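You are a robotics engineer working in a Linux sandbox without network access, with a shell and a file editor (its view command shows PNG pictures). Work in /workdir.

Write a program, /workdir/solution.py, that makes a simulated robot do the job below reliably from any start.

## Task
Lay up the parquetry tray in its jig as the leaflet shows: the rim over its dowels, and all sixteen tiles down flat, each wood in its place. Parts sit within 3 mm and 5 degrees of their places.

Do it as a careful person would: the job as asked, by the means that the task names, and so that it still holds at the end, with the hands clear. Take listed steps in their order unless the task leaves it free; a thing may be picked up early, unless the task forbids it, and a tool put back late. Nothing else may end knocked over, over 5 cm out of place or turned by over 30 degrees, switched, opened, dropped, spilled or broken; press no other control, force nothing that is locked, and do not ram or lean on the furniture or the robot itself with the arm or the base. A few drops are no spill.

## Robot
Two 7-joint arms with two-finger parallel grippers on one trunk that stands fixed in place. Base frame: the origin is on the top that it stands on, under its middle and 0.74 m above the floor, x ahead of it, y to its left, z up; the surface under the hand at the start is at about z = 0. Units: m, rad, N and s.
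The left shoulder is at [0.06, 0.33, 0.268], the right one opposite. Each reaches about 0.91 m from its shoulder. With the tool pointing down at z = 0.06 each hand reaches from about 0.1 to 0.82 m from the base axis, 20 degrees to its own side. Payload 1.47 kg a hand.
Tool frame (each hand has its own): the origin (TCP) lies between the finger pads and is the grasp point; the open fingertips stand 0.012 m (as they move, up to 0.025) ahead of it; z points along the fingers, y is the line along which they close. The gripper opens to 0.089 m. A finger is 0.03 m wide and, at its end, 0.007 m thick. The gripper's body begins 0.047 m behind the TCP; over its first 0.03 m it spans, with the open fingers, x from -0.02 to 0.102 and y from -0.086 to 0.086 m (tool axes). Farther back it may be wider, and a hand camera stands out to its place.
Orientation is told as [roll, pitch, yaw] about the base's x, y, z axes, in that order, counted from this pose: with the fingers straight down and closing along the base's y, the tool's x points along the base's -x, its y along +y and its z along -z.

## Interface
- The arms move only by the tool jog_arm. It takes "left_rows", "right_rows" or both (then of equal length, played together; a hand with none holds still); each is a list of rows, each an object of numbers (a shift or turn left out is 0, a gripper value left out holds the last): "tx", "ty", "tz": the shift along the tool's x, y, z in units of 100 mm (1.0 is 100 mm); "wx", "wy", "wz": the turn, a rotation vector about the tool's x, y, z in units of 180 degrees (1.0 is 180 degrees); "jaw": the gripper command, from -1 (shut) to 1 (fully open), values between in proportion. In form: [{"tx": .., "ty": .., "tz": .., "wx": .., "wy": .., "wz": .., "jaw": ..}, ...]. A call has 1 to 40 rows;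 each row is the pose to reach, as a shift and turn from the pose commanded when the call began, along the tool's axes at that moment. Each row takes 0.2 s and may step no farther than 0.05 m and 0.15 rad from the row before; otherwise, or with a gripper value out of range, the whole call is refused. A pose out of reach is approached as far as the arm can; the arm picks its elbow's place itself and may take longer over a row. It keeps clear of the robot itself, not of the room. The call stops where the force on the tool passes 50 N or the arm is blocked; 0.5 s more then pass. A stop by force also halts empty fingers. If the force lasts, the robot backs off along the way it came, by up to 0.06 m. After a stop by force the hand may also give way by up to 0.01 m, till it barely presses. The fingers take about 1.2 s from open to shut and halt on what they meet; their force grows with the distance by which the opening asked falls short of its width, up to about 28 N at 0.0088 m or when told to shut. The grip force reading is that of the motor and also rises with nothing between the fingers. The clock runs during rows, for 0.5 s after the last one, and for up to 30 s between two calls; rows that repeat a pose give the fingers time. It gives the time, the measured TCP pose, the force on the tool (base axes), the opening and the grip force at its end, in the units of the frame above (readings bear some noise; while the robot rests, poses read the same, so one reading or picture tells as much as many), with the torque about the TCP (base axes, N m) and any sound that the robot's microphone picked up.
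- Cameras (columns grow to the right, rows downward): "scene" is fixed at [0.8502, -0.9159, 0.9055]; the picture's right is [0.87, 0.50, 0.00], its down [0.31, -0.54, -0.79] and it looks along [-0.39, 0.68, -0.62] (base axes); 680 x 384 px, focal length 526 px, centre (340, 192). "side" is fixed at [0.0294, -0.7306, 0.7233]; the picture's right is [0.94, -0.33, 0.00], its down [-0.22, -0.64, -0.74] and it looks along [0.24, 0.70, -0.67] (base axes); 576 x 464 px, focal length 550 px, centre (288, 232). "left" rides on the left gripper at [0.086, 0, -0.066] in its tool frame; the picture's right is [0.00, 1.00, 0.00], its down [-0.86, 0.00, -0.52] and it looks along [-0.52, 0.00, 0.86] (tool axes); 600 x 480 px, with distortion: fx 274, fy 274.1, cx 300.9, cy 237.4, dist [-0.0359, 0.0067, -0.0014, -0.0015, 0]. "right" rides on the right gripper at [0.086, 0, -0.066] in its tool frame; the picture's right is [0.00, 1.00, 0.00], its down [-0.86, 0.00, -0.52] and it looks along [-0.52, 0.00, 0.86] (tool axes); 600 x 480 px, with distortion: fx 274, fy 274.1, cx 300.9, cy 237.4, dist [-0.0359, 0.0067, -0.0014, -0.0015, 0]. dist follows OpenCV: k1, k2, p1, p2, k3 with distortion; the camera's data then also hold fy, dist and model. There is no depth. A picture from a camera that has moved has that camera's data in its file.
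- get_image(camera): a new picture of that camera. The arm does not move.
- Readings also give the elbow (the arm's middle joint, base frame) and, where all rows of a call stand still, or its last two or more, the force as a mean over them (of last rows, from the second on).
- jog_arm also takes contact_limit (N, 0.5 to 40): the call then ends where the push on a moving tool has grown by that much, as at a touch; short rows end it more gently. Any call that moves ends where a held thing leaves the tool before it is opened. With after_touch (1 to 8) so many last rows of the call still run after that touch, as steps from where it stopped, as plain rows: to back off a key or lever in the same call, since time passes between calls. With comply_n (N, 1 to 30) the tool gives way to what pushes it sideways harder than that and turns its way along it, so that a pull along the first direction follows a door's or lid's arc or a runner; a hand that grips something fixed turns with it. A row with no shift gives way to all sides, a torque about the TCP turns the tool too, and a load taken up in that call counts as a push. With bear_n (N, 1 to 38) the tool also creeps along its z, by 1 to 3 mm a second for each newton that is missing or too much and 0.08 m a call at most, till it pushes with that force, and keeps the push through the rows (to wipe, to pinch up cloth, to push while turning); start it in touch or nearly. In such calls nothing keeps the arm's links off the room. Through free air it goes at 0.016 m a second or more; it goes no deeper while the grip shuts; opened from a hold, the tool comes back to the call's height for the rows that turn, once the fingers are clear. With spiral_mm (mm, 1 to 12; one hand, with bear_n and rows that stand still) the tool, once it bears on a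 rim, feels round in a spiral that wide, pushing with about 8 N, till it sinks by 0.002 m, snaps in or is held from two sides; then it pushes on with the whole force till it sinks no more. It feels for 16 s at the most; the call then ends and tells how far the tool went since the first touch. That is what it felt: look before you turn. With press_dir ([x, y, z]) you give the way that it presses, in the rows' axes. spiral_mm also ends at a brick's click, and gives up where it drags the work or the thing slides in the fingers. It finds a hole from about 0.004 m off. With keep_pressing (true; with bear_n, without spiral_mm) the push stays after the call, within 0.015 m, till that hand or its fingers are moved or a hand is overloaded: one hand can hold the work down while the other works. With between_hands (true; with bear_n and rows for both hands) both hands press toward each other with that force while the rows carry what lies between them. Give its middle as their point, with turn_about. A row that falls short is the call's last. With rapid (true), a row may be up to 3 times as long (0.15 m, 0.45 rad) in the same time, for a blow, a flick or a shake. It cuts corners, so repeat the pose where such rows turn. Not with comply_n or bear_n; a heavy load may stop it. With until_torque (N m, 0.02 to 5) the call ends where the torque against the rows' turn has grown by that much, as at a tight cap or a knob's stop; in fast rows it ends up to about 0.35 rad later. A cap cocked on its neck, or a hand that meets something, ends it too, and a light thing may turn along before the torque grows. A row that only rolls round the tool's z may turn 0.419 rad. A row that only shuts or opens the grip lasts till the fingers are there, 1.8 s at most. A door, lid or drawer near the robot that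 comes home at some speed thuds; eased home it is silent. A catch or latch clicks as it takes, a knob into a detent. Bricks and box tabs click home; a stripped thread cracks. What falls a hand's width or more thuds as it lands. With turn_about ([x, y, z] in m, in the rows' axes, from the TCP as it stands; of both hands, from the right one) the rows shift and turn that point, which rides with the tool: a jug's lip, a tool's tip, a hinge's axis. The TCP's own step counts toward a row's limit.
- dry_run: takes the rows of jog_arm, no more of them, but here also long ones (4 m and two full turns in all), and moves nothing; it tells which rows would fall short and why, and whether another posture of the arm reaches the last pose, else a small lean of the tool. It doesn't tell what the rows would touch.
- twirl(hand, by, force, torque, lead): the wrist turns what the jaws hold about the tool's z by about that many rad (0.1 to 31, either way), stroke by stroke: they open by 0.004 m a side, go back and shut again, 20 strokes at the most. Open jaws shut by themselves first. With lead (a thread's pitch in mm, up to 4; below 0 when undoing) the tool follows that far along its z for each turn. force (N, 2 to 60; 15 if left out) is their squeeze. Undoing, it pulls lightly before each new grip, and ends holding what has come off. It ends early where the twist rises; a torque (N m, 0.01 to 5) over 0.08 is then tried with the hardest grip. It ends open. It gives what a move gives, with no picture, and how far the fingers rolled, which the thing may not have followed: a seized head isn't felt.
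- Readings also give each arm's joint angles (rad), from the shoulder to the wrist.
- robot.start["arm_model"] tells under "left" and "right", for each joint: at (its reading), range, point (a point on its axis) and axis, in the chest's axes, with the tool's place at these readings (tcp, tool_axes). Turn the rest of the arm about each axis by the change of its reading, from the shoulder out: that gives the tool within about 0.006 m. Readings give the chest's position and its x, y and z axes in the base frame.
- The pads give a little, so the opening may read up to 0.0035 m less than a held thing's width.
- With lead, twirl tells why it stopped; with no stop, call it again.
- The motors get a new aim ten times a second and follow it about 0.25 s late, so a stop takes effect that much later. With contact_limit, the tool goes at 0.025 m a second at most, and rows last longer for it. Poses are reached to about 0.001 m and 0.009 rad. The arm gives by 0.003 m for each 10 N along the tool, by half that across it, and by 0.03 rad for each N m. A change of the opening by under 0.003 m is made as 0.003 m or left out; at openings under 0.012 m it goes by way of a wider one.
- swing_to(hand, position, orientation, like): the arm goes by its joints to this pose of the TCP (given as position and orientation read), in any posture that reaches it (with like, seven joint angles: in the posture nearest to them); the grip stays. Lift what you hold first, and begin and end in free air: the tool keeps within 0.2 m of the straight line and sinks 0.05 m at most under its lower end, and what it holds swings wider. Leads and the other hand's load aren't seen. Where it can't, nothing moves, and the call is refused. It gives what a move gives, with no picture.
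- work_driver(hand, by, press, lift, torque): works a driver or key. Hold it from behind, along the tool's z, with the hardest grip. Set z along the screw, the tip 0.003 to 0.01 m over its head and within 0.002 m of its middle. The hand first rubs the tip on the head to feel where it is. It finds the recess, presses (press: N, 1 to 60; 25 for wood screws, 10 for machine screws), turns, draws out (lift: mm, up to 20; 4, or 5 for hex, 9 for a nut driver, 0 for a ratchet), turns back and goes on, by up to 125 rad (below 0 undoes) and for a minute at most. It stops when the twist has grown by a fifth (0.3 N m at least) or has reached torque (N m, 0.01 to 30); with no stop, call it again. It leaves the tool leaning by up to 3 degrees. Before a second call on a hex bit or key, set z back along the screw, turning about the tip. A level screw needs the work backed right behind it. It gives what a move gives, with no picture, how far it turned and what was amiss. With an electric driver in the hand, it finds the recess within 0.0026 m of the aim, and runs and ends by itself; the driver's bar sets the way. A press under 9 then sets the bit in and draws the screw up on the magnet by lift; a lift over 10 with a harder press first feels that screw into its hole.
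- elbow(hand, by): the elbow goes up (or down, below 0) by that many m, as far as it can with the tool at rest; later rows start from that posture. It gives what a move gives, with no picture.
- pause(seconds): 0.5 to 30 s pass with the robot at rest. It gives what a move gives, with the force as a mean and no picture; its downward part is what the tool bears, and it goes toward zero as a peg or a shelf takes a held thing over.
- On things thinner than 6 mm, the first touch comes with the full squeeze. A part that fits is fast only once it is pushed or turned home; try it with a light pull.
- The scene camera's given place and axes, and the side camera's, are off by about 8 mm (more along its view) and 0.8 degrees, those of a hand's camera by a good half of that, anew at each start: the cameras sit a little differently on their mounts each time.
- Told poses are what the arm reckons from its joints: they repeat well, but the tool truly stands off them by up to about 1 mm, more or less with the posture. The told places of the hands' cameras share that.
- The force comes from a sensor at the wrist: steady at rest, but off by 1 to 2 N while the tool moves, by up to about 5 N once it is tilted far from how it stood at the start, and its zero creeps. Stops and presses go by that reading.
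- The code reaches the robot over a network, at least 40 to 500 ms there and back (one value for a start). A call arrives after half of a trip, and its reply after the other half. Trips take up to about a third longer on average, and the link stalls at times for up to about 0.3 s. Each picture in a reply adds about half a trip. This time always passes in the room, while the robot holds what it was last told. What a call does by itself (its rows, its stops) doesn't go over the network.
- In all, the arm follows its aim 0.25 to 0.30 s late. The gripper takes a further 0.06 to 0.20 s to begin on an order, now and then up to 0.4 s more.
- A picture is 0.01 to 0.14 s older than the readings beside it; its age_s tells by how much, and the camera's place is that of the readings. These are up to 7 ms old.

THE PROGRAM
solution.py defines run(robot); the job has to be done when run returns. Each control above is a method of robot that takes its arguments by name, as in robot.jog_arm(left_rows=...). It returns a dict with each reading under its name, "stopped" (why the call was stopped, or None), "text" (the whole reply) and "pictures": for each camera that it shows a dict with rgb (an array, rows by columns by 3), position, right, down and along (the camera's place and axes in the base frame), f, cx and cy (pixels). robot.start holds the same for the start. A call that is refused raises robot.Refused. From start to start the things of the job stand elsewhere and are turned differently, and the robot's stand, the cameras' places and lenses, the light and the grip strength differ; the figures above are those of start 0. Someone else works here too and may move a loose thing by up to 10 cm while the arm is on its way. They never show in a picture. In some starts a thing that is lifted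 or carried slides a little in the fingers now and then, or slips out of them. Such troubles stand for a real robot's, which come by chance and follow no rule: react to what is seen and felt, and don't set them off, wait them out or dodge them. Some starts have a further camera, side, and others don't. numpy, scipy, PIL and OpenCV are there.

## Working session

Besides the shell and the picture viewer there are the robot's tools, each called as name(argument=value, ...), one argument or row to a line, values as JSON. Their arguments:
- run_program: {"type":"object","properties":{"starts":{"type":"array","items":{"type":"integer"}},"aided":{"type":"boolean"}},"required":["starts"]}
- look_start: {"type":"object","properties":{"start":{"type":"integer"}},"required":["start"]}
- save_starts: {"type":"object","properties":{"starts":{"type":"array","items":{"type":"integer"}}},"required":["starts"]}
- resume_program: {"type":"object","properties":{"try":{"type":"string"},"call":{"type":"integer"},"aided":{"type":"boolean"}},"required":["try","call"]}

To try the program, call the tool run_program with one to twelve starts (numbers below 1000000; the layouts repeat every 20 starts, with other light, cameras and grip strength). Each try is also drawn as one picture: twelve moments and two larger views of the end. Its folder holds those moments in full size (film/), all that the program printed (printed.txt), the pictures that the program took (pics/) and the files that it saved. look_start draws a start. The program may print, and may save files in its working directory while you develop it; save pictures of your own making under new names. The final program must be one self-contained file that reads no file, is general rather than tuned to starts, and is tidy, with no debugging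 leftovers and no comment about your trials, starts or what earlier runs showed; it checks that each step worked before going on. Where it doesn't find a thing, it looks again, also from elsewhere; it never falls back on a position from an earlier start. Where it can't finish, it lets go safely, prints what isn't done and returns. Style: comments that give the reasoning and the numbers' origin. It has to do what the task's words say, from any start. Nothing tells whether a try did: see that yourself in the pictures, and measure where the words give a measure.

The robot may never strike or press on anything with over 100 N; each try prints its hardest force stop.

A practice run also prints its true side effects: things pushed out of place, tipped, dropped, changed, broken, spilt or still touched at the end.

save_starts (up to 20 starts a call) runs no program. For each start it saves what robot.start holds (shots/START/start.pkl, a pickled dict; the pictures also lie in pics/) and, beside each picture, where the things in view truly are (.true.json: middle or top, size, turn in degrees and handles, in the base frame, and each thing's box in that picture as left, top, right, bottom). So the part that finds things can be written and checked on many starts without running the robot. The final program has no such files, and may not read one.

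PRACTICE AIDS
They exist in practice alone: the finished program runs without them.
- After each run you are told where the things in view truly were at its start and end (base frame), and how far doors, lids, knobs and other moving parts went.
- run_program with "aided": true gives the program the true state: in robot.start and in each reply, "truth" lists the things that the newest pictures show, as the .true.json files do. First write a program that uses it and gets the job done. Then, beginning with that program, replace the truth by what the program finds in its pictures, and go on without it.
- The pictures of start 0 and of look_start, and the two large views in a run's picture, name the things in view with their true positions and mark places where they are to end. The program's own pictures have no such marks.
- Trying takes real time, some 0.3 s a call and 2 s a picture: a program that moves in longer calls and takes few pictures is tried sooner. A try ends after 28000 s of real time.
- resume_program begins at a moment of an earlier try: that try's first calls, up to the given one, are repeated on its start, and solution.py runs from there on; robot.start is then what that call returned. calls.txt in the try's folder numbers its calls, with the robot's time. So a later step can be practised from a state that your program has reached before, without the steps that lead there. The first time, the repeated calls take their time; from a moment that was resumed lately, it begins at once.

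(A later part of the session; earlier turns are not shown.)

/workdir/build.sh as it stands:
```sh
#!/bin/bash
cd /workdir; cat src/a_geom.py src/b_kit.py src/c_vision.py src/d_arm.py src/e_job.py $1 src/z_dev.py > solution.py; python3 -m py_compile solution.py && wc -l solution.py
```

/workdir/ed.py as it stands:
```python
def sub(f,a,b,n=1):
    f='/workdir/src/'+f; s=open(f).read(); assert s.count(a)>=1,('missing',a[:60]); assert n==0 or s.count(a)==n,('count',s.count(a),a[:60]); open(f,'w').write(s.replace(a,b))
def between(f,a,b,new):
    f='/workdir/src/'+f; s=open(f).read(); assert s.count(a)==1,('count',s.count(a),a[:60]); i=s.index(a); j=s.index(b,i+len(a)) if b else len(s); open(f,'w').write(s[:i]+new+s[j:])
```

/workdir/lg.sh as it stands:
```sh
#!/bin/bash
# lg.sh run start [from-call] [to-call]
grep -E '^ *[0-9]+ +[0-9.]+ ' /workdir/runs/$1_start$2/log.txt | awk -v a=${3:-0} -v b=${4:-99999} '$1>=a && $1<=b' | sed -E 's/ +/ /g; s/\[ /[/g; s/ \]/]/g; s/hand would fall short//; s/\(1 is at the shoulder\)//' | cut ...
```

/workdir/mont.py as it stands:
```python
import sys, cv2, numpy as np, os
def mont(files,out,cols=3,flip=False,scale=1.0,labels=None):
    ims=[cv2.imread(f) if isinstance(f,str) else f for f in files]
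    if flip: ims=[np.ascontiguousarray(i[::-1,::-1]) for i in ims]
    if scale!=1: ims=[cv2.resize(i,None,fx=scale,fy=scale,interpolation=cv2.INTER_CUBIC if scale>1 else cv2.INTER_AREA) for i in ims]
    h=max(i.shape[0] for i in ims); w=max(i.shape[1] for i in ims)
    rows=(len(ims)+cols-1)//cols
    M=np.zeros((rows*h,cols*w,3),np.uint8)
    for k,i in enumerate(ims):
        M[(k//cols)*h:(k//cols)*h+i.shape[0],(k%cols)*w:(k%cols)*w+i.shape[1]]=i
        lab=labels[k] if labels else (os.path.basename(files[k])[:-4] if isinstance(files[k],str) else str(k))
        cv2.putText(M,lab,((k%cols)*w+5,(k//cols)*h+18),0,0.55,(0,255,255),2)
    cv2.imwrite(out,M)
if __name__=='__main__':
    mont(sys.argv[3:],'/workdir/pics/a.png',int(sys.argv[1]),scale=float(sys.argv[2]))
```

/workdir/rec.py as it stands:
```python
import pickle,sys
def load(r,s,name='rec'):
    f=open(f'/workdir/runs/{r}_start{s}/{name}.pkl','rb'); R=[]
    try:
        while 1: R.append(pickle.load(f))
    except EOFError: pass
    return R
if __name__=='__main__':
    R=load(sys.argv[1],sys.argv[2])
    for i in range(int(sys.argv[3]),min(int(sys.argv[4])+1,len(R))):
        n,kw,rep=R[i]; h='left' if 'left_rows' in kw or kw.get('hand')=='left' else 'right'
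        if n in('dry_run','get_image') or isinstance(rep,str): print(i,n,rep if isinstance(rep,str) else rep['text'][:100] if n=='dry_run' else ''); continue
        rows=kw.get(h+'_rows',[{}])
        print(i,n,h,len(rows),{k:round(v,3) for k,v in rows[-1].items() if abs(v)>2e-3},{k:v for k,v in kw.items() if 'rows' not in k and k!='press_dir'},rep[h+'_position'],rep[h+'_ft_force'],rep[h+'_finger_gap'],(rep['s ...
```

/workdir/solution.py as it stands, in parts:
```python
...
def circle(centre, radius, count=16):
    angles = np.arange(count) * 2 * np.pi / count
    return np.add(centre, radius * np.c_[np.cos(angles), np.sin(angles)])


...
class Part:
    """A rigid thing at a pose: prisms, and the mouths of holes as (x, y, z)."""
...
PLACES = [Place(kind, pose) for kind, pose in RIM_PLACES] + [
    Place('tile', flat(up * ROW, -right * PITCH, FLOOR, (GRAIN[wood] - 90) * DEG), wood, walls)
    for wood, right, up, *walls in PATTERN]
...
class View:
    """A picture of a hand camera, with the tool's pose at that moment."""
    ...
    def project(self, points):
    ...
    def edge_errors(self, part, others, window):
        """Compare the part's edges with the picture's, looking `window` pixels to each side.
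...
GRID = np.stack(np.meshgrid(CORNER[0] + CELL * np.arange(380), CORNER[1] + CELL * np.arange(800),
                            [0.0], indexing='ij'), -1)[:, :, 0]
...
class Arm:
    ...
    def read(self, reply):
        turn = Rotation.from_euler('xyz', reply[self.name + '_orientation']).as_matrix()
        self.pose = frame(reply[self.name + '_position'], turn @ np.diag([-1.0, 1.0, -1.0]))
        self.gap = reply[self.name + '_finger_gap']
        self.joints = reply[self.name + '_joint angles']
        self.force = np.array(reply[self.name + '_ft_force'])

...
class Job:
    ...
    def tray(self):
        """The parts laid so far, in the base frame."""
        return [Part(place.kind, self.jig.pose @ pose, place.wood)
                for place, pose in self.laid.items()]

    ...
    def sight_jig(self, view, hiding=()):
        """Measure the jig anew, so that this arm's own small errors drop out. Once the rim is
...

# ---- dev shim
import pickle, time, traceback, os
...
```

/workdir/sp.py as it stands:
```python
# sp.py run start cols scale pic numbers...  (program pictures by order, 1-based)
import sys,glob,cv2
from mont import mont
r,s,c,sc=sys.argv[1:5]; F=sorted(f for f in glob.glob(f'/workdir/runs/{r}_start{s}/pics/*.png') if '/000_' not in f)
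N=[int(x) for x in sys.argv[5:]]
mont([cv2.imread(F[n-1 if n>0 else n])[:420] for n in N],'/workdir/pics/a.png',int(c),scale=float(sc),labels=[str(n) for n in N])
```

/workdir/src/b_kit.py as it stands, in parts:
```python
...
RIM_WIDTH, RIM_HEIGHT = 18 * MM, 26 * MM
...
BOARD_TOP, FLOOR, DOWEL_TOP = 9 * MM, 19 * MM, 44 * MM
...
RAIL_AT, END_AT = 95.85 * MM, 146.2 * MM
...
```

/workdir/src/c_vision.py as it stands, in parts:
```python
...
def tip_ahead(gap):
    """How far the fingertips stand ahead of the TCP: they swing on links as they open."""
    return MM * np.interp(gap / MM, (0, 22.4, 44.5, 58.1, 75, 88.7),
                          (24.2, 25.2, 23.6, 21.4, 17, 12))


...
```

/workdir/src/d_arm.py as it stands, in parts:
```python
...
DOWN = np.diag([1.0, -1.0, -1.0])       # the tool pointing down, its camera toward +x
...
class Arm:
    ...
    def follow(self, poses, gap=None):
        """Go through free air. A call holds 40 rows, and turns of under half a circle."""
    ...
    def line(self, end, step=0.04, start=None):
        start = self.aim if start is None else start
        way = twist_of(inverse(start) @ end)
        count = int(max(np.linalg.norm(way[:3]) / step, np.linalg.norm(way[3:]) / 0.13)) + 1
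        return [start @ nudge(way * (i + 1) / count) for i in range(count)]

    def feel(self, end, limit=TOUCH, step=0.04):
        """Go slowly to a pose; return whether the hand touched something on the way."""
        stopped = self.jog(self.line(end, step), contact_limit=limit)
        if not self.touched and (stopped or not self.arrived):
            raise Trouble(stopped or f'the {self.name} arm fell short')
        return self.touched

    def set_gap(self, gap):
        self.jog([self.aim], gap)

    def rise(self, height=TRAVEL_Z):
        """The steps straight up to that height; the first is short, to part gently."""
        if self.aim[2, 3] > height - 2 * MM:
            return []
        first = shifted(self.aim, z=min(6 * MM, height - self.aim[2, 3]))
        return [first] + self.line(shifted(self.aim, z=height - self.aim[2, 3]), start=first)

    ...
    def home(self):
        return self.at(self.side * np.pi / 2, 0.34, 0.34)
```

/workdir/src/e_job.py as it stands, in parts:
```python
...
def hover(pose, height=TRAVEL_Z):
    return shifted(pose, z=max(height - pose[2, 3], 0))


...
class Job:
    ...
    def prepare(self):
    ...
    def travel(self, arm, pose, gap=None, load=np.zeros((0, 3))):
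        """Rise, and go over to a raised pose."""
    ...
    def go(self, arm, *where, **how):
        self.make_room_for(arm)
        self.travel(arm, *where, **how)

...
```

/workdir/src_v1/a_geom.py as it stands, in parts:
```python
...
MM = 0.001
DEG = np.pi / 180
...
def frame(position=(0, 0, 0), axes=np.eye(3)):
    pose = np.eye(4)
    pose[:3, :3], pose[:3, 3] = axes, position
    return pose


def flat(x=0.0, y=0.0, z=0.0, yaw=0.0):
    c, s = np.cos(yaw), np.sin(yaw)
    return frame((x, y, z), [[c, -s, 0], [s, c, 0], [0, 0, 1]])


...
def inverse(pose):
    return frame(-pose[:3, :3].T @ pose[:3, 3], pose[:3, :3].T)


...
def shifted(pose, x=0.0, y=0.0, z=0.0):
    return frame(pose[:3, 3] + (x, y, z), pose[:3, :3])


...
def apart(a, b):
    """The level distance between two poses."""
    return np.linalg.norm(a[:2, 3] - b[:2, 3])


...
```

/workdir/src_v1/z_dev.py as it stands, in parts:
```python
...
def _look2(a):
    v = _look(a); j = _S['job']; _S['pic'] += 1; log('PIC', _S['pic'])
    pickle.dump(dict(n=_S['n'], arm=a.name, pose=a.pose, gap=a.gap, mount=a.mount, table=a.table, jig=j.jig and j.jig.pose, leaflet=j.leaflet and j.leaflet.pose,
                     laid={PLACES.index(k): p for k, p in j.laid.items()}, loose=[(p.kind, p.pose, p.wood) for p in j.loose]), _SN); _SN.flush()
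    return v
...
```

```bash
cd /workdir; X='  seen |PIC' W=110 ./lg.sh 010 4 75 | head -70; python3 sp.py 010 4 3 0.7 -9 -8 -7 -6 -5 -4
```

```text
 75 172.5 rim seen 0.86 [0. -0.1 -0. -0. -0. -0.39]
 75 172.5 == rim end at (0, -146) mm in the jig
 80 188.3 seen cherry [216.68 -342.46] 106.04 0.92 [1.0] [0.33 -0.3 -0.86]
 80 188.3 seen end [229.72 -507.33] -71.63 0.69 [1.0] 
 80 188.3 hover right end [229.72 -507.33] 0.27 [-0.16 -0.05 -0. 0. 0. -0.08]
 83 194.3 gripped 18.00 [-0.31 -0.36 0.1] [-0.1 0.7 1.]
 85 198.1 in hand 1.00 [-0.07 0.29 -0.1 -0.04 -0.06 0.47]
 85 198.1 in hand 1.00 [0.35 0.32 -0.66 -3.9 -8.72 -0.2]
 85 198.1 jig 0.66 [0.46 0.8 -2.06]
 87 201.9 down True [0.23 -0.68 -0.2] [0.7 0. 0.1]
 90 204.5 rim seen 0.89 [1.29 0.38 0. 0. 0. 3.56]
 90 204.5 == maple tile at (-65, 62) mm in the jig
 93 207.2 seen maple [381.42 -229.15] 101.94 0.91 [1.0] [0.59 0.41 0.16]
 93 207.2 seen cherry [465.17 -241.96] 119.82 0.88 [1.0] [0.47 -0.12 -0.64]
 93 207.2 seen walnut [551.96 -282.56] 108.66 0.66 [1.0] [-0.09 -0.5 -0.77]
 93 207.2 seen maple [386.16 -333.93] 123.07 0.62 [1.0] [0.62 0.46 0.26]
 93 207.2 hover right maple [381.42 -229.15] 0.18 [0.21 0.07 0. 0. -0. 11.44]
 96 211.9 gripped 42.80 [-0.08 0.1 0.41] [0.4 0.3 0.6]
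 98 214.9 in hand 0.75 [-0.46 -0.12 -0.04 -0.01 -0.14 -3.77]
 98 214.9 in hand 0.78 [-0.06 -0.03 -1.72 -7.82 28.05 1.05]
 98 214.9 jig 0.82 [0.22 -1.02 2.03]
 100 218.3 down True [0.13 0.25 1.93] [-0.1 0.3 0.5]
 101 219.8 close False 3.00 5.37 [2. -0.1 -0.3]
 108 229.3 pushed True 2.88 [0.3 0.3 0.5]
 111 231.7 jig 0.76 [-1.23 0.32 2.04]
 111 231.7 tile seen 0.94 [-0.43 -0.56] 0.02 maple
 111 231.7 == maple tile at (-22, 88) mm in the jig
 114 236.2 seen maple [386.07 -334.28] 123.07 0.89 [0.98] [0.54 0.35 0.11]
 114 236.2 seen cherry [465.09 -241.65] 119.87 0.88 [0.98] [0.45 -0.17 -0.79]
 114 236.2 hover right maple [386.07 -334.28] 0.17 [0.07 0.36 0. 0. -0. 0.01]
 117 241.8 gripped 42.80 [0.35 0.16 -0.39] [0. 0.3 0.4]
 119 246.3 in hand 0.85 [-0.8 0.14 0.05 -0.03 -0.08 -0.91]
 119 246.3 in hand 0.93 [-0.79 0.03 0.71 -1.08 -20.42 2.5]
 119 246.3 jig 0.72 [-0.56 -0.02 -7.43]
 121 249.4 down False [-0.3 -0.16 -0.56] [0.1 0.3 -0.1]
 122 251.4 close True 7.00 5.11 [-0.2 -0.2 0.]
 123 253.4 close True 3.00 4.44 [0.8 0.3 -0.4]
 126 256.0 jig 0.78 [0.89 0.63 7.26]
 126 256.0 tile seen 1.00 [-1.04 -3.79] 0.07 maple
 130 261.7 TROUBLE the fingers met something on the way down
 134 266.1 seen maple [185.51 -231.47] 111.25 0.92 [0.98] [0.6 0.43 0.22]
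 134 266.1 seen maple [306.84 243.44] 60.66 0.91 [0.95] [0.55 0.34 0.08]
 134 266.1 seen walnut [386.83 243.9] 60.98 0.90 [1.0] [-0.29 -0.76 -1.12]
 134 266.1 seen walnut [166.06 341.65] 45.95 0.89 [1.0] [-0.38 -0.87 -1.25]
 134 266.1 seen walnut [126.25 207.98] 68.93 0.86 [1.0] [-0.17 -0.61 -0.91]
 134 266.1 seen cherry [307.57 -241.53] 120.00 0.84 [1.0] [0.46 -0.14 -0.67]
 134 266.1 seen cherry [282.66 347.09] 61.74 0.84 [0.95] [0.4 -0.24 -0.88]
 134 266.1 seen tile [22.05 -21.35] 47.22 0.63 [0.56] [-0.08 -0.21 -0.32]
 136 270.8 seen maple [463.96 242.5] 58.75 0.87 [0.93] [0.64 0.46 0.25]
 136 270.8 seen cherry [307.17 -243.01] 120.10 0.86 [0.87] [0.48 -0.09 -0.57]
 136 270.8 seen cherry [465.65 -242.32] 119.87 0.72 [1.0] [0.53 -0.04 -0.54]
 136 270.8 seen walnut [385.05 242.54] 61.22 0.65 [1.0] [-0.21 -0.64 -0.95]
 136 270.8 seen maple [30.37 -6.47] 81.84 0.65 [0.42] [-0.06 -0.19 -0.3]
 136 270.8 == maple tile at (-22, 88) mm in the jig
 139 273.9 seen maple [305.75 241.47] 60.32 0.88 [0.98] [0.47 0.24 -0.04]
 139 273.9 seen walnut [384.44 242.01] 61.27 0.86 [0.72] [-0.2 -0.54 -0.77]
 139 273.9 seen maple [462.93 241.48] 57.92 0.75 [0.92] [0.6 0.43 0.22]
 139 273.9 hover right maple [305.75 241.47] 0.17 [-1.96 -1.19 0. -0. 0. 5.96]
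 142 278.6 gripped 42.80 [-0.47 -0.61 -0.09] [0. 0.1 0.2]
 144 281.5 in hand 0.89 [0.84 0.11 0.04 -0.1 -0.04 1.49]
 144 281.5 in hand 0.91 [-0. 0.08 0.27 0.79 23.99 -2.08]
 144 281.5 jig 0.73 [-0.19 0.02 1.29]
 146 284.8 down True [0.37 0.98 5.65] [0.3 -0.1 0.8]
 147 302.2 spiral [-2.23 1.08 5.25] [0.8 -1.7 6.3]
 147 302.2 TROUBLE it does not go down
 152 310.1 seen maple [184.77 -231.18] 111.15 0.92 [0.97] [0.64 0.47 0.31]
 152 310.1 seen walnut [126.11 208.09] 68.95 0.90 [1.0] [-0.08 -0.5 -0.8]
 152 310.1 seen walnut [386.39 243.44] 60.98 0.90 [1.0] [-0.21 -0.66 -1.02]
 152 310.1 seen walnut [165.82 341.25] 46.00 0.88 [1.0] [-0.29 -0.78 -1.15]
 152 310.1 seen cherry [282.51 346.49] 61.43 0.87 [0.96] [0.48 -0.16 -0.78]
```

View /workdir/pics/a.png

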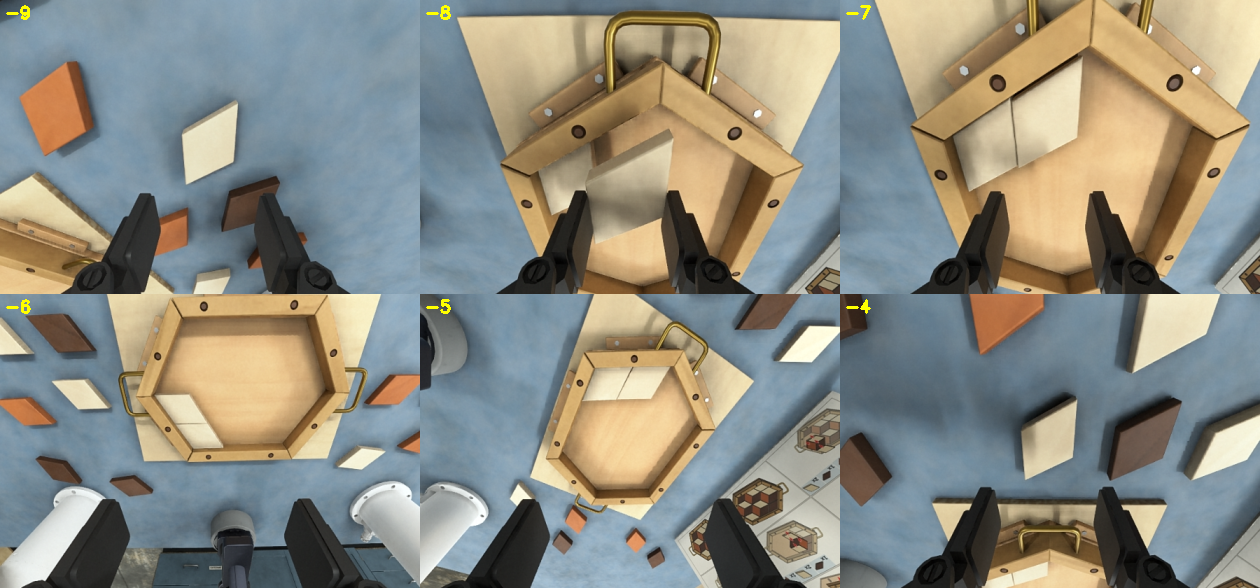

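```bash
cd /workdir; sed -i 's/log(.  seen., /log("  look", /' src/e_job.py; sed -i 's/ +/ /; s/^grep -E/grep -v "  look" \/workdir\/runs\/$1_start$2\/log.txt | grep -E/; s/ \/workdir\/runs\/$1_start$2\/log.txt | awk/ | awk/' lg.sh; cat lg.sh; X='seen [a-z]+ \[|PIC' W=110 ./lg.sh 010 0 90 | head -50
```

```text
#!/bin/bash
# lg.sh run start [from-call] [to-call]
grep -v "  look" /workdir/runs/$1_start$2/log.txt | grep -E '^ *[0-9]+ [0-9.]+ ' | awk -v a=${3:-0} -v b=${4:-99999} '$1>=a && $1<=b' | sed -E 's/ +/ /g; s/\[ /[/g; s/ \]/]/g; s/hand would fall short//; s/\(1 is at the shoulder\)//' | cut -c1-${W:-150} | grep -vE "${X:-^$}"
```

```bash
cd /workdir; sed -i 's/\[0-9\]+ \[0-9.\]+ /[0-9]+ +[0-9.]+ /' lg.sh; python3 rec.py 010 4 99 108 | cut -c1-170;  python3 rec.py 010 4 127 130 | cut -c1-170; cat > off.py <<'E'
# offline helpers: views(run,start) -> list of (snap, View)
import pickle,glob,json,sys,os,time
exec(open('/workdir/solution.py').read().split('# ---- dev shim')[0])
def log(*a): pass
from rec import load
from mont import mont
np.set_printoptions(precision=2,suppress=True,linewidth=200)
class _A: pass
def getview(r,s,n):
    sn=load(r,s,'snap'); sn=sn[n-1 if n>0 else n]; F=sorted(f for f in glob.glob(f'/workdir/runs/{r}_start{s}/pics/*.png') if '/000_' not in f)
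    f=F[n-1 if n>0 else n]; p=json.load(open(f[:-4]+'.json')); p['rgb']=cv2.imread(f)[...,::-1]
    a=_A(); a.pose,a.gap,a.mount,a.table,a.name=sn['pose'],sn['gap'],sn['mount'],sn['table'],sn['arm']
    v=View(p,a); v.raw=p['rgb']
    j=Job.__new__(Job); j.jig=sn['jig'] is not None and Part('jig',sn['jig']) or None; j.leaflet=Part('leaflet',sn['leaflet']) if sn['leaflet'] is not None else None
    j.laid={PLACES[k]:p for k,p in sn['laid'].items()}; j.loose=[Part(*x) for x in sn['loose']]; j.bare=np.zeros(GRID.shape[:2],bool); j.wanted=None
    for p in j.loose: p.range=0.3; p.score=0.8
    return j,v
def draw(v,parts,others,k=2,window=3):
    im=cv2.resize(v.raw[:420,:,::-1],None,fx=k,fy=k,interpolation=cv2.INTER_CUBIC)
    for p in parts:
        pts,sl,e,w=v.edge_errors(p,others,window)
        if not len(pts): continue
        for px,ee,ww in zip(v.project(pts),e,w):
            c=(255,0,0) if ww==0 else (0,200,0) if abs(ee)<0.6 else (0,255,255) if abs(ee)<1.2 else (0,0,255)
            cv2.circle(im,tuple(((px+.5)*k*16-8).astype(int)),24,c,-1,cv2.LINE_AA,4)
    return im
E
cat > t2.py <<'E'
from off import *
j,v=getview('010',4,-7); tile=Part('tile',j.jig.pose@PLACES[5].pose)
j.sight_jig(v,[tile]); T=j.tray()
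cv2.imwrite('pics/a.png',draw(v,T[:4],T+[tile],k=2))
E
python3 t2.py
```

```text
99 jog_arm right 1 {'ty': 0.011, 'tz': 0.142} {} [0.2585, 0.0557, 0.0799] [0.1, 0.4, -0.1] 0.0428  
100 jog_arm right 1 {'tz': 0.214} {'contact_limit': 6} [0.2587, 0.0558, 0.0611] [-0.1, 0.3, 0.5] 0.0428 stopped in row 1 (right hand): the force on the tool changed by as
101 jog_arm right 4 {'tx': -0.069} {'contact_limit': 3} [0.2535, 0.0524, 0.0607] [2.0, -0.1, -0.3] 0.0428  
102 jog_arm right 1 {'jaw': 0.061} {} [0.2525, 0.052, 0.0604] [1.6, -1.4, -0.8] 0.0462  
103 dry_run every row is in reach
104 jog_arm right 2 {'tz': -0.112} {} [0.2528, 0.0521, 0.0717] [0.1, 0.5, -0.2] 0.0469  
105 jog_arm right 1 {'tx': -0.22, 'ty': 0.32, 'jaw': -1.0} {} [0.2495, 0.0129, 0.0723] [0.0, 0.7, 0.1] 0.0  
106 jog_arm right 1 {'tz': 0.1} {} [0.2493, 0.0135, 0.0625] [0.2, 0.3, 0.3] 0.0  
107 jog_arm right 1 {'tz': 0.13} {'contact_limit': 4.0} [0.2492, 0.013, 0.0493] [0.4, 0.5, 0.8] 0.0  
108 jog_arm right 7 {'tx': 0.104, 'ty': -0.181} {'contact_limit': 4.0} [0.2494, 0.0331, 0.0495] [0.3, 0.3, 0.5] 0.0 stopped in row 7 (right hand): the force on the tool c
127 dry_run every row is in reach
128 jog_arm right 8 {'tx': 0.045, 'ty': -0.008, 'wz': 0.33, 'jaw': -1.0} {} [0.2865, 0.0472, 0.0951] [0.1, 0.3, -0.3] 0.0  
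129 jog_arm right 1 {'tz': 0.328} {} [0.2855, 0.0471, 0.0619] [0.3, 0.3, -0.1] 0.0  
130 jog_arm right 1 {'tz': 0.13} {'contact_limit': 4.0} [0.2862, 0.0473, 0.0494] [0.1, 0.2, 0.3] 0.0 stopped in row 1 (right hand): the force on the tool changed by as mu
```

View /workdir/pics/a.png

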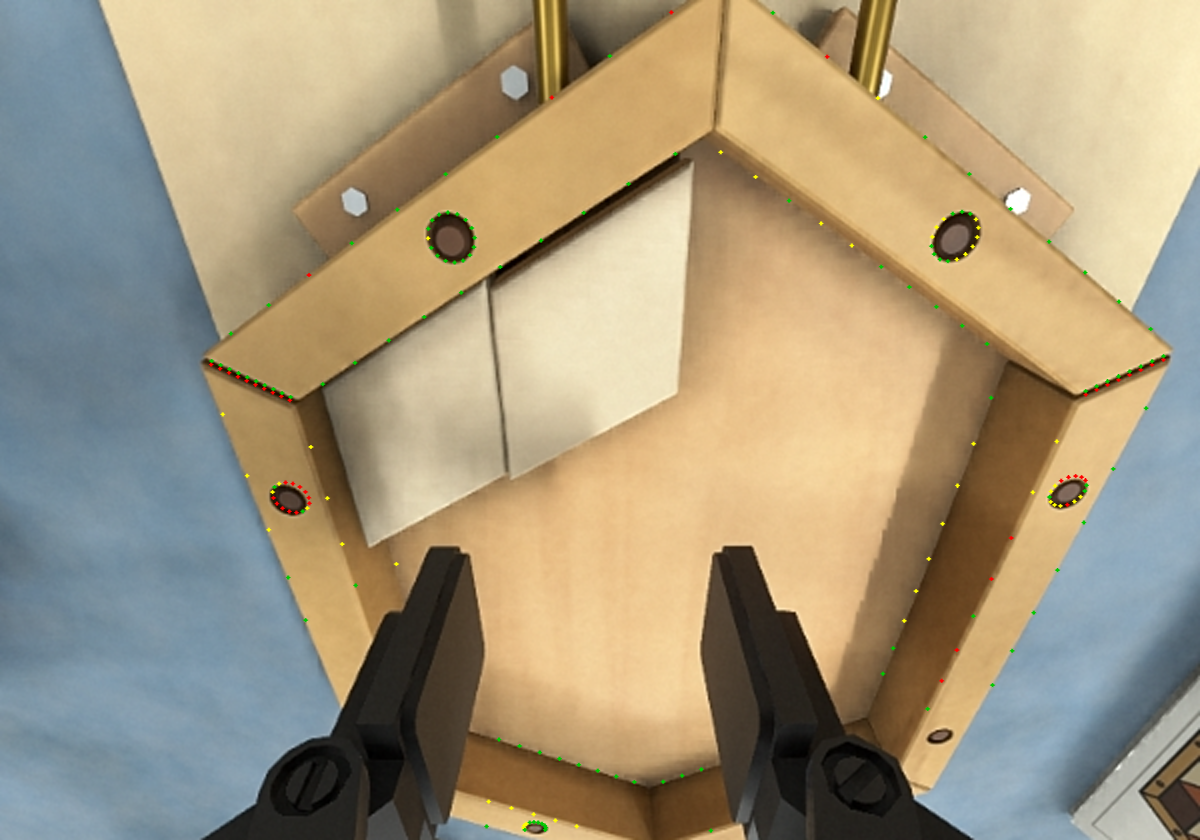

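```bash
cd /workdir; cat > mkres.py <<'E'
# mkres.py run start call  -> src/x_state.py : state at the last picture up to that call
import sys,pickle,base64,zlib,numpy as np
from rec import load
r,s,c=sys.argv[1],sys.argv[2],int(sys.argv[3])
S=[x for x in load(r,s,'snap') if x['n']<=c]; last=S[-1]; nxt=[x for x in load(r,s,'snap') if x['n']>c]
st=dict(last); st['arms']={x['arm']:(x['mount'],x['table']) for x in load(r,s,'snap')}
if nxt and len(sys.argv)>4: st['laid']=nxt[0]['laid']
st['model']=load(r,s)[0][2].get('arm_model') or pickle.load(open(f'shots/{int(s)%20}/start.pkl','rb'))['arm_model']
b=base64.b64encode(zlib.compress(pickle.dumps(st))).decode()
open('src/x_state.py','w').write(f'''
import pickle as _p, base64 as _b, zlib as _z
_ST = _p.loads(_z.decompress(_b.b64decode("{b}")))
_ainit = Arm.__init__
def _arm_init(s, robot, name):
    robot.start.setdefault('arm_model', _ST['model']); _ainit(s, robot, name)
Arm.__init__ = _arm_init
def _prepare(self):
    for a in self.arms: a.mount, a.table = _ST['arms'][a.name]; a.parked = apart(a.pose, a.home()) < 0.01
    self.jig = Part('jig', _ST['jig']); self.leaflet = None if _ST['leaflet'] is None else Part('leaflet', _ST['leaflet'])
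    self.laid = {{PLACES[k]: p for k, p in _ST['laid'].items()}}; self.loose = [Part(*x) for x in _ST['loose']]
    for p in self.loose: p.range, p.score = 0.3, 0.8
    if 'bare' in _ST: self.bare = np.unpackbits(_ST['bare']).reshape(self.bare.shape).astype(bool)
Job.prepare = _prepare
''')
print(last['n'],len(st['laid']),len(st['loose']))
E
python3 - <<'E'
from ed import sub
sub('z_dev.py',"loose=[(p.kind, p.pose, p.wood) for p in j.loose])","loose=[(p.kind, p.pose, p.wood) for p in j.loose], bare=np.packbits(j.bare))")
E
cat > src/x_prof.py <<'E'

def _exp(self):
    self.prepare(); arm = self.arms[1]
    for head, gap, ds in ((90, 0, (5, 7, 8, 9, 10, 11, 12, 13, 14, 16, 18, 21)), (0, 0, (13, 15, 16, 17, 19)), (30, 0, (14, 16, 17, 18, 19, 21, 23)), (90, 43, (8, 10, 12, 14, 17, 20))):
        for d in ds:
            p = self.jig.pose @ flat(RAIL_AT - 9 * MM - (d + gap / 2) * MM, -0.01, FLOOR + RIM_HEIGHT + tip_ahead(gap * MM), head * DEG) @ frame(axes=DOWN)
            if d == ds[0]: self.go(arm, hover(p), gap * MM); arm.set_gap(gap * MM)
            arm.follow(arm.rise(p[2, 3] + 4 * MM)); arm.follow(arm.line(shifted(p, z=4 * MM)))
            arm.feel(shifted(p, z=-28 * MM), 3)
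            q = inverse(self.jig.pose) @ arm.pose
            log('PROF', head, gap, d, 'true d', (RAIL_AT - 9 * MM - q[0, 3]) / MM - gap / 2, 'depth', (p[2, 3] - arm.pose[2, 3]) / MM, arm.touched, arm.force)
    arm.follow(arm.rise())
    # does the jig give way to a sideways push?
    p = self.jig.pose @ flat(RAIL_AT - 9 * MM - 25 * MM, 0, FLOOR + 20 * MM + tip_ahead(0), 90 * DEG) @ frame(axes=DOWN)
    self.go(arm, hover(p), 0); arm.set_gap(0); arm.follow(arm.line(p))
    for lim in (3, 3, 6, 12, 20):
        arm.feel(shifted(p, x=0.035), lim, 3 * MM); log('PUSH', lim, arm.touched, (RAIL_AT - 9 * MM - (inverse(self.jig.pose) @ arm.pose)[0, 3]) / MM, arm.force)
        arm.follow([shifted(arm.aim, x=-0.006)])
    arm.follow(arm.rise())
    # the fingers as the other hand's camera sees them
    self.travel(arm, flat(0.3, -0.03, 0.16, 0) @ frame(axes=DOWN), 0.043)
    other = self.arms[0]; other.parked = False
    self.travel(other, flat(0.33, 0.2, 0.2, -90 * DEG) @ frame(axes=DOWN))
Job.run = _exp
E
sed -i '/the fingers as the other/,/self.travel(other/d' src/x_prof.py
python3 mkres.py 010 4 90 next; cat src/x_state.py src/x_prof.py > /tmp/x.py; ./build.sh /tmp/x.py
```

```text
90 4 16
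1367 solution.py
```

resume_program(
  try="010_start4",
  call=89,
)

```text
start 4: the program ran to its end; ended at 363 s after 112 calls; force stops 0; side effects: none; picture: runs/011_start4/film.png
truly, at the start (base frame, m): rim rail middle [0.487, 0.107, 0.013], turned -111.0 degrees; rim end middle [0.221, -0.483, 0.013], turned -72.0 degrees; rim rail middle [0.477, -0.094, 0.013], turned -82.0 degrees; rim end middle [0.231, 0.463, 0.013], turned 89.0 degrees; maple tile middle [0.465, 0.242, 0.007], turned -121.0 degrees; maple tile middle [0.381, -0.229, 0.007], turned -78.0 degrees; maple tile middle [0.386, 0.334, 0.007], turned -120.0 degrees; maple tile middle [0.185, -0.233, 0.007], turned -68.0 degrees; maple tile middle [0.307, 0.242, 0.007], turned -120.0 degrees; maple tile middle [0.386, -0.334, 0.007], turned -57.0 degrees; walnut tile middle [0.127, 0.207, 0.007], turned -111.0 degrees; walnut tile middle [0.474, 0.366, 0.007], turned -153.0 degrees; walnut tile middle [0.166, 0.339, 0.007], turned -134.0 degrees; walnut tile middle [0.307, -0.339, 0.007], turned -65.0 degrees; walnut tile middle [0.551, -0.283, 0.007], turned -71.0 degrees; walnut tile middle [0.386, 0.242, 0.007], turned -119.0 degrees
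truly, at the end (base frame, m): rim rail middle [0.407, 0.001, 0.032], turned 90.0 degrees; rim end middle [0.311, -0.12, 0.032], turned -90.0 degrees; rim rail middle [0.214, 0.0, 0.032], turned -90.0 degrees; rim end middle [0.311, 0.121, 0.032], turned 90.0 degrees; maple tile middle [0.465, 0.242, 0.007], turned -121.0 degrees; maple tile middle [0.381, -0.229, 0.007], turned -78.0 degrees; maple tile middle [0.386, 0.334, 0.007], turned -120.0 degrees; maple tile middle [0.185, -0.233, 0.007], turned -68.0 degrees; maple tile middle [0.307, 0.242, 0.007], turned -120.0 degrees; maple tile middle [0.386, -0.334, 0.007], turned -57.0 degrees; walnut tile middle [0.127, 0.207, 0.007], turned -111.0 degrees; walnut tile middle [0.474, 0.366, 0.007], turned -153.0 degrees; walnut tile middle [0.166, 0.339, 0.007], turned -134.0 degrees; walnut tile middle [0.307, -0.339, 0.007], turned -65.0 degrees; walnut tile middle [0.551, -0.283, 0.007], turned -71.0 degrees; walnut tile middle [0.386, 0.242, 0.007], turned -119.0 degrees
```

```bash
cd /workdir; ./lg.sh 011 4 | cut -d' ' -f4-
```

```text
PROF 90 0 5 true d 5.29 depth 0.10 True [0.1 0.3 0.8]
PROF 90 0 7 true d 7.49 depth 7.80 True [-0.2 0.2 1.5]
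PROF 90 0 8 true d 8.39 depth 7.70 True [0.5 -0.3 1.3]
PROF 90 0 9 true d 8.69 depth 7.90 True [0. -0.2 1.1]
PROF 90 0 10 true d 9.79 depth 7.50 True [0.1 0.1 0.7]
PROF 90 0 11 true d 10.79 depth 7.60 True [-0.2 0. 0.6]
PROF 90 0 12 true d 11.69 depth 7.90 True [0.5 0.5 0.5]
PROF 90 0 13 true d 12.59 depth 7.60 True [-0.3 0.1 0.7]
PROF 90 0 14 true d 13.69 depth 25.70 True [-0.1 0.3 1.1]
PROF 90 0 16 true d 16.59 depth 25.70 True [-0.2 0.2 0.7]
PROF 90 0 18 true d 17.29 depth 25.90 True [-0.5 -0.2 1.2]
PROF 90 0 21 true d 20.79 depth 25.90 True [0.2 0. 0.]
PROF 0 0 13 true d 13.19 depth 0.10 True [-0.2 0.1 0.8]
PROF 0 0 15 true d 14.99 depth -0.10 True [0.1 0.4 0.2]
PROF 0 0 16 true d 16.59 depth 26.20 True [0. -0.3 0.9]
PROF 0 0 17 true d 16.49 depth 25.80 True [0.3 0.4 0.4]
PROF 0 0 19 true d 18.49 depth 25.60 True [-0.2 0. 0.8]
PROF 30 0 14 true d 14.19 depth 0.00 True [-0.5 -0.1 1.4]
PROF 30 0 16 true d 15.39 depth 0.60 True [-0.2 0.1 0.2]
PROF 30 0 17 true d 16.79 depth 25.80 True [-0.4 -0.3 0.8]
PROF 30 0 18 true d 17.59 depth 25.90 True [0. 0.4 0.5]
PROF 30 0 19 true d 18.59 depth 25.80 True [-0.1 -0.1 0.5]
PROF 30 0 21 true d 20.79 depth 25.90 True [0.1 0.2 0.7]
PROF 30 0 23 true d 22.69 depth 26.10 True [0.3 0.1 0.6]
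PROF 90 43 8 true d 8.29 depth 7.81 True [-0.5 0. 0.8]
PROF 90 43 10 true d 9.79 depth 8.01 True [0. 0.3 0.6]
PROF 90 43 12 true d 12.29 depth 8.01 True [-0.5 0. 1.5]
PROF 90 43 14 true d 14.49 depth 26.01 True [0. -0.1 0.9]
PROF 90 43 17 true d 16.99 depth 26.01 True [-0.1 0. 1.2]
PROF 90 43 20 true d 19.89 depth 25.81 True [-0.5 0. 1.]
PUSH 3 True 6.39 [-0.9 0.3 0.2]
PUSH 3 True 6.59 [-0.7 0.3 0.5]
PUSH 6 True 6.19 [-0.7 0. 0.5]
PUSH 12 True 5.99 [-1. 0. 0.8]
PUSH 20 True 6.09 [-1.6 -0.2 1.1]
```

```bash
cd /workdir; for r in "007 0" "007 4" "008 7" "010 0" "010 4"; do echo $r; ./lg.sh $r 0 92 | grep -E 'calibrated| jig [0-9]|hover|rim seen|down' | grep -v 'maple' | cut -d' ' -f4- | sed -E 's/hover (left|right) (rail|end).*/\1 \2/' | cut -c1-100 | paste -sd'|' | sed 's/|\(left\|right\) r/\n\1 r/g; s/|\(left\|right\) e/\n\1 e/g'; done
```

```text
007 0
calibrated right 0.98 [-0.54 4.82 -7.27 -1.16 -0.63 -7.47] [309.71 100.86] 2.10|calibrated left 0.96 [3.03 2.98 -5.57 2.4 8.81 3.59] [310.13 99.73] -0.58
left rail
left rail|jig 0.83 [-0.31 -0.1 1.1]|rim down [0.13 0.43 0.32] [-0.1 0.6 0.6]|rim seen 0.84 [0.29 -0.29 -0. -0. -0. -0.79]
left rail|jig 0.97 [-0.12 0.88 0.48]|rim down [0.42 -0.2 -0.01] [0.1 0.4 1.]|rim seen 0.91 [-0.25 0.01 -0. -0. -0. -2.65]
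left end
left end
left end
left end
007 4
calibrated right 0.96 [2.34 1.83 6.84 -2.55 1.15 2.13] [309.91 0.1] -1.27|calibrated left 0.94 [-0.71 1.05 11.51 7.23 -2.87 -2.55] [309.98 0.16] -0.58
left rail|jig 0.97 [0.32 -0.49 -0.57]|rim down [0.11 -0.6 0.37] [-0.6 0.2 0.7]|rim seen 0.82 [-0.86 -0.49 0. 0. 0. -2.21]
left rail|jig 0.97 [-0.48 -0.4 -1.09]|rim down [0.34 0.5 25.3] [-0.4 0.2 -0.1]
008 7
calibrated right 0.96 [-5.27 0.31 6.28 -0.05 -2.05 -2.41] [310.41 0.05] -0.66|calibrated left 0.97 [-0.1 1.96 4.86 0.39 -2.45 2.26] [309.99 -0.21] -0.07
left rail|jig 0.88 [-0.23 -0.2 1.61]|rim down [0.22 -0.63 0.32] [-1.1 1.5 6.5]|rim seen 0.89 [-0.42 -0.19 -0. -0. 0. 2.55]
left rail
010 0
calibrated right 0.98 [-0.62 4.57 -7.27 -2.33 -0.39 -7.36] [309.55 100.99] 1.49|calibrated left 0.97 [3.32 2.86 -5.43 1.09 8.41 3.22] [309.98 99.71] -0.33
left rail|jig 0.83 [-0.25 0.14 0.19]|down True [-0.11 -0.29 0.01] [0.2 0.5 0.7]|rim seen 0.97 [-0.67 -0.5 0. 0. -0. 2.24]
left rail|jig 0.95 [0.28 0.13 -1.67]|down True [-0.1 -0.73 0.03] [0.1 0.5 0.1]|rim seen 0.94 [0.72 -0.15 0. 0. 0. -0.59]
left end|jig 0.68 [-0.32 -0.97 0.77]|down True [0.54 0.28 0.62] [0.4 0.2 1.]|rim seen 0.92 [0.94 -0.31 -0. -0. -0. -6.74]
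right end|jig 0.84 [0.49 1.25 1.62]|down True [0.19 0.6 0.35] [-0.2 0.2 -0.2]|rim seen 0.96 [-0.29 -0.14 -0. 0. -0. -4.48]
010 4
calibrated right 0.98 [2.28 1.86 6.71 -2.27 1.32 0.33] [309.68 -0.02] 1.11|calibrated left 0.95 [-0.92 1.13 11.6 7.28 -1.6 -4.36] [310.06 0.29] 1.23
left rail|jig 0.89 [-0.13 -0.63 0.15]|down True [0.05 -0.15 2.26] [-0.3 0.6 0.8]|rim seen 0.96 [1.24 -0.28 -0. 0. 0. 7.83]
left rail|jig 0.85 [-0.02 0.57 3.41]|down True [0.2 -0.2 24.08] [-0.6 1.3 -0.6]|rim seen 0.94 [0.77 -0.92 -0. -0. -0. 0.76]
left end|jig 0.66 [0.06 -0.34 -2.56]|down True [-0.47 0.17 25.8] [-0.5 -0.3 -1.7]|rim seen 0.86 [0. -0.1 -0. -0. -0. -0.39]
right end|jig 0.66 [0.46 0.8 -2.06]|down True [0.23 -0.68 -0.2] [0.7 0. 0.1]|rim seen 0.89 [1.29 0.38 0. 0. 0. 3.56]
```

```bash
cd /workdir; X='seen [a-z]+ \[|PIC' W=110 ./lg.sh 010 4 38 76 | cut -d' ' -f2-
```

```text
38 89.6 gripped 18.00 [-0.56 -0.11 0.4] [-0.4 -0.2 -0.2]
40 95.2 in hand 0.45 [1.14 -0.4 -0.01 0.04 -0.12 -2.25]
40 95.2 in hand 0.84 [1.32 -0.13 0.99 1.93 -42.09 2.15]
40 95.2 jig 0.89 [-0.13 -0.63 0.15]
42 99.0 down True [0.05 -0.15 2.26] [-0.3 0.6 0.8]
43 116.4 spiral [1.25 2.05 0.86] [-12.7 2.8 8.4]
47 120.4 rim seen 0.96 [1.24 -0.28 -0. 0. 0. 7.83]
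47 120.4 == rim rail at (-96, 0) mm in the jig
50 122.7 hover left rail [477.5 -93.66] 0.24 [-0.46 -0.53 0. -0. 0. -0.46]
53 130.2 gripped 18.00 [-0.33 -0.25 -0.2] [-0.5 0.1 -0.2]
55 133.7 in hand 1.00 [0.73 0.04 -0.08 0. -0.23 -0.95]
55 133.7 in hand 1.00 [0.77 0.04 -0.27 0.76 -1.75 -0.73]
55 133.7 jig 0.85 [-0.02 0.57 3.41]
57 136.5 down True [0.2 -0.2 24.08] [-0.6 1.3 -0.6]
58 145.9 STOPPED stopped in row 3 (left hand): it sank and bears again, or is held from two sides; the comman
58 145.9 spiral [-0.5 -0.1 -0.12] [-0.3 0.6 -0.2]
61 149.3 rim seen 0.94 [0.77 -0.92 -0. -0. -0. 0.76]
61 149.3 == rim end at (0, 146) mm in the jig
64 153.6 hover left end [231.97 488.33] 0.27 [-0.41 0.76 0. 0. -0. 0.6]
67 159.3 gripped 18.00 [-0.23 0.36 -0.1] [-0.1 0.1 -0.5]
69 162.7 in hand 0.82 [-0.26 0.05 0.02 0.04 -0.11 -0.49]
69 162.7 in hand 0.98 [-0.02 0.04 -0. -3.78 -17.97 -1.09]
69 162.7 jig 0.66 [0.06 -0.34 -2.56]
71 165.6 down True [-0.47 0.17 25.8] [-0.5 -0.3 -1.7]
72 170.1 STOPPED stopped in row 3 (left hand): it sank and bears again, or is held from two sides; the comman
72 170.1 spiral [-0.07 -0.33 -0.] [-1. 0.8 0.2]
75 172.5 rim seen 0.86 [0. -0.1 -0. -0. -0. -0.39]
75 172.5 == rim end at (0, -146) mm in the jig
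```

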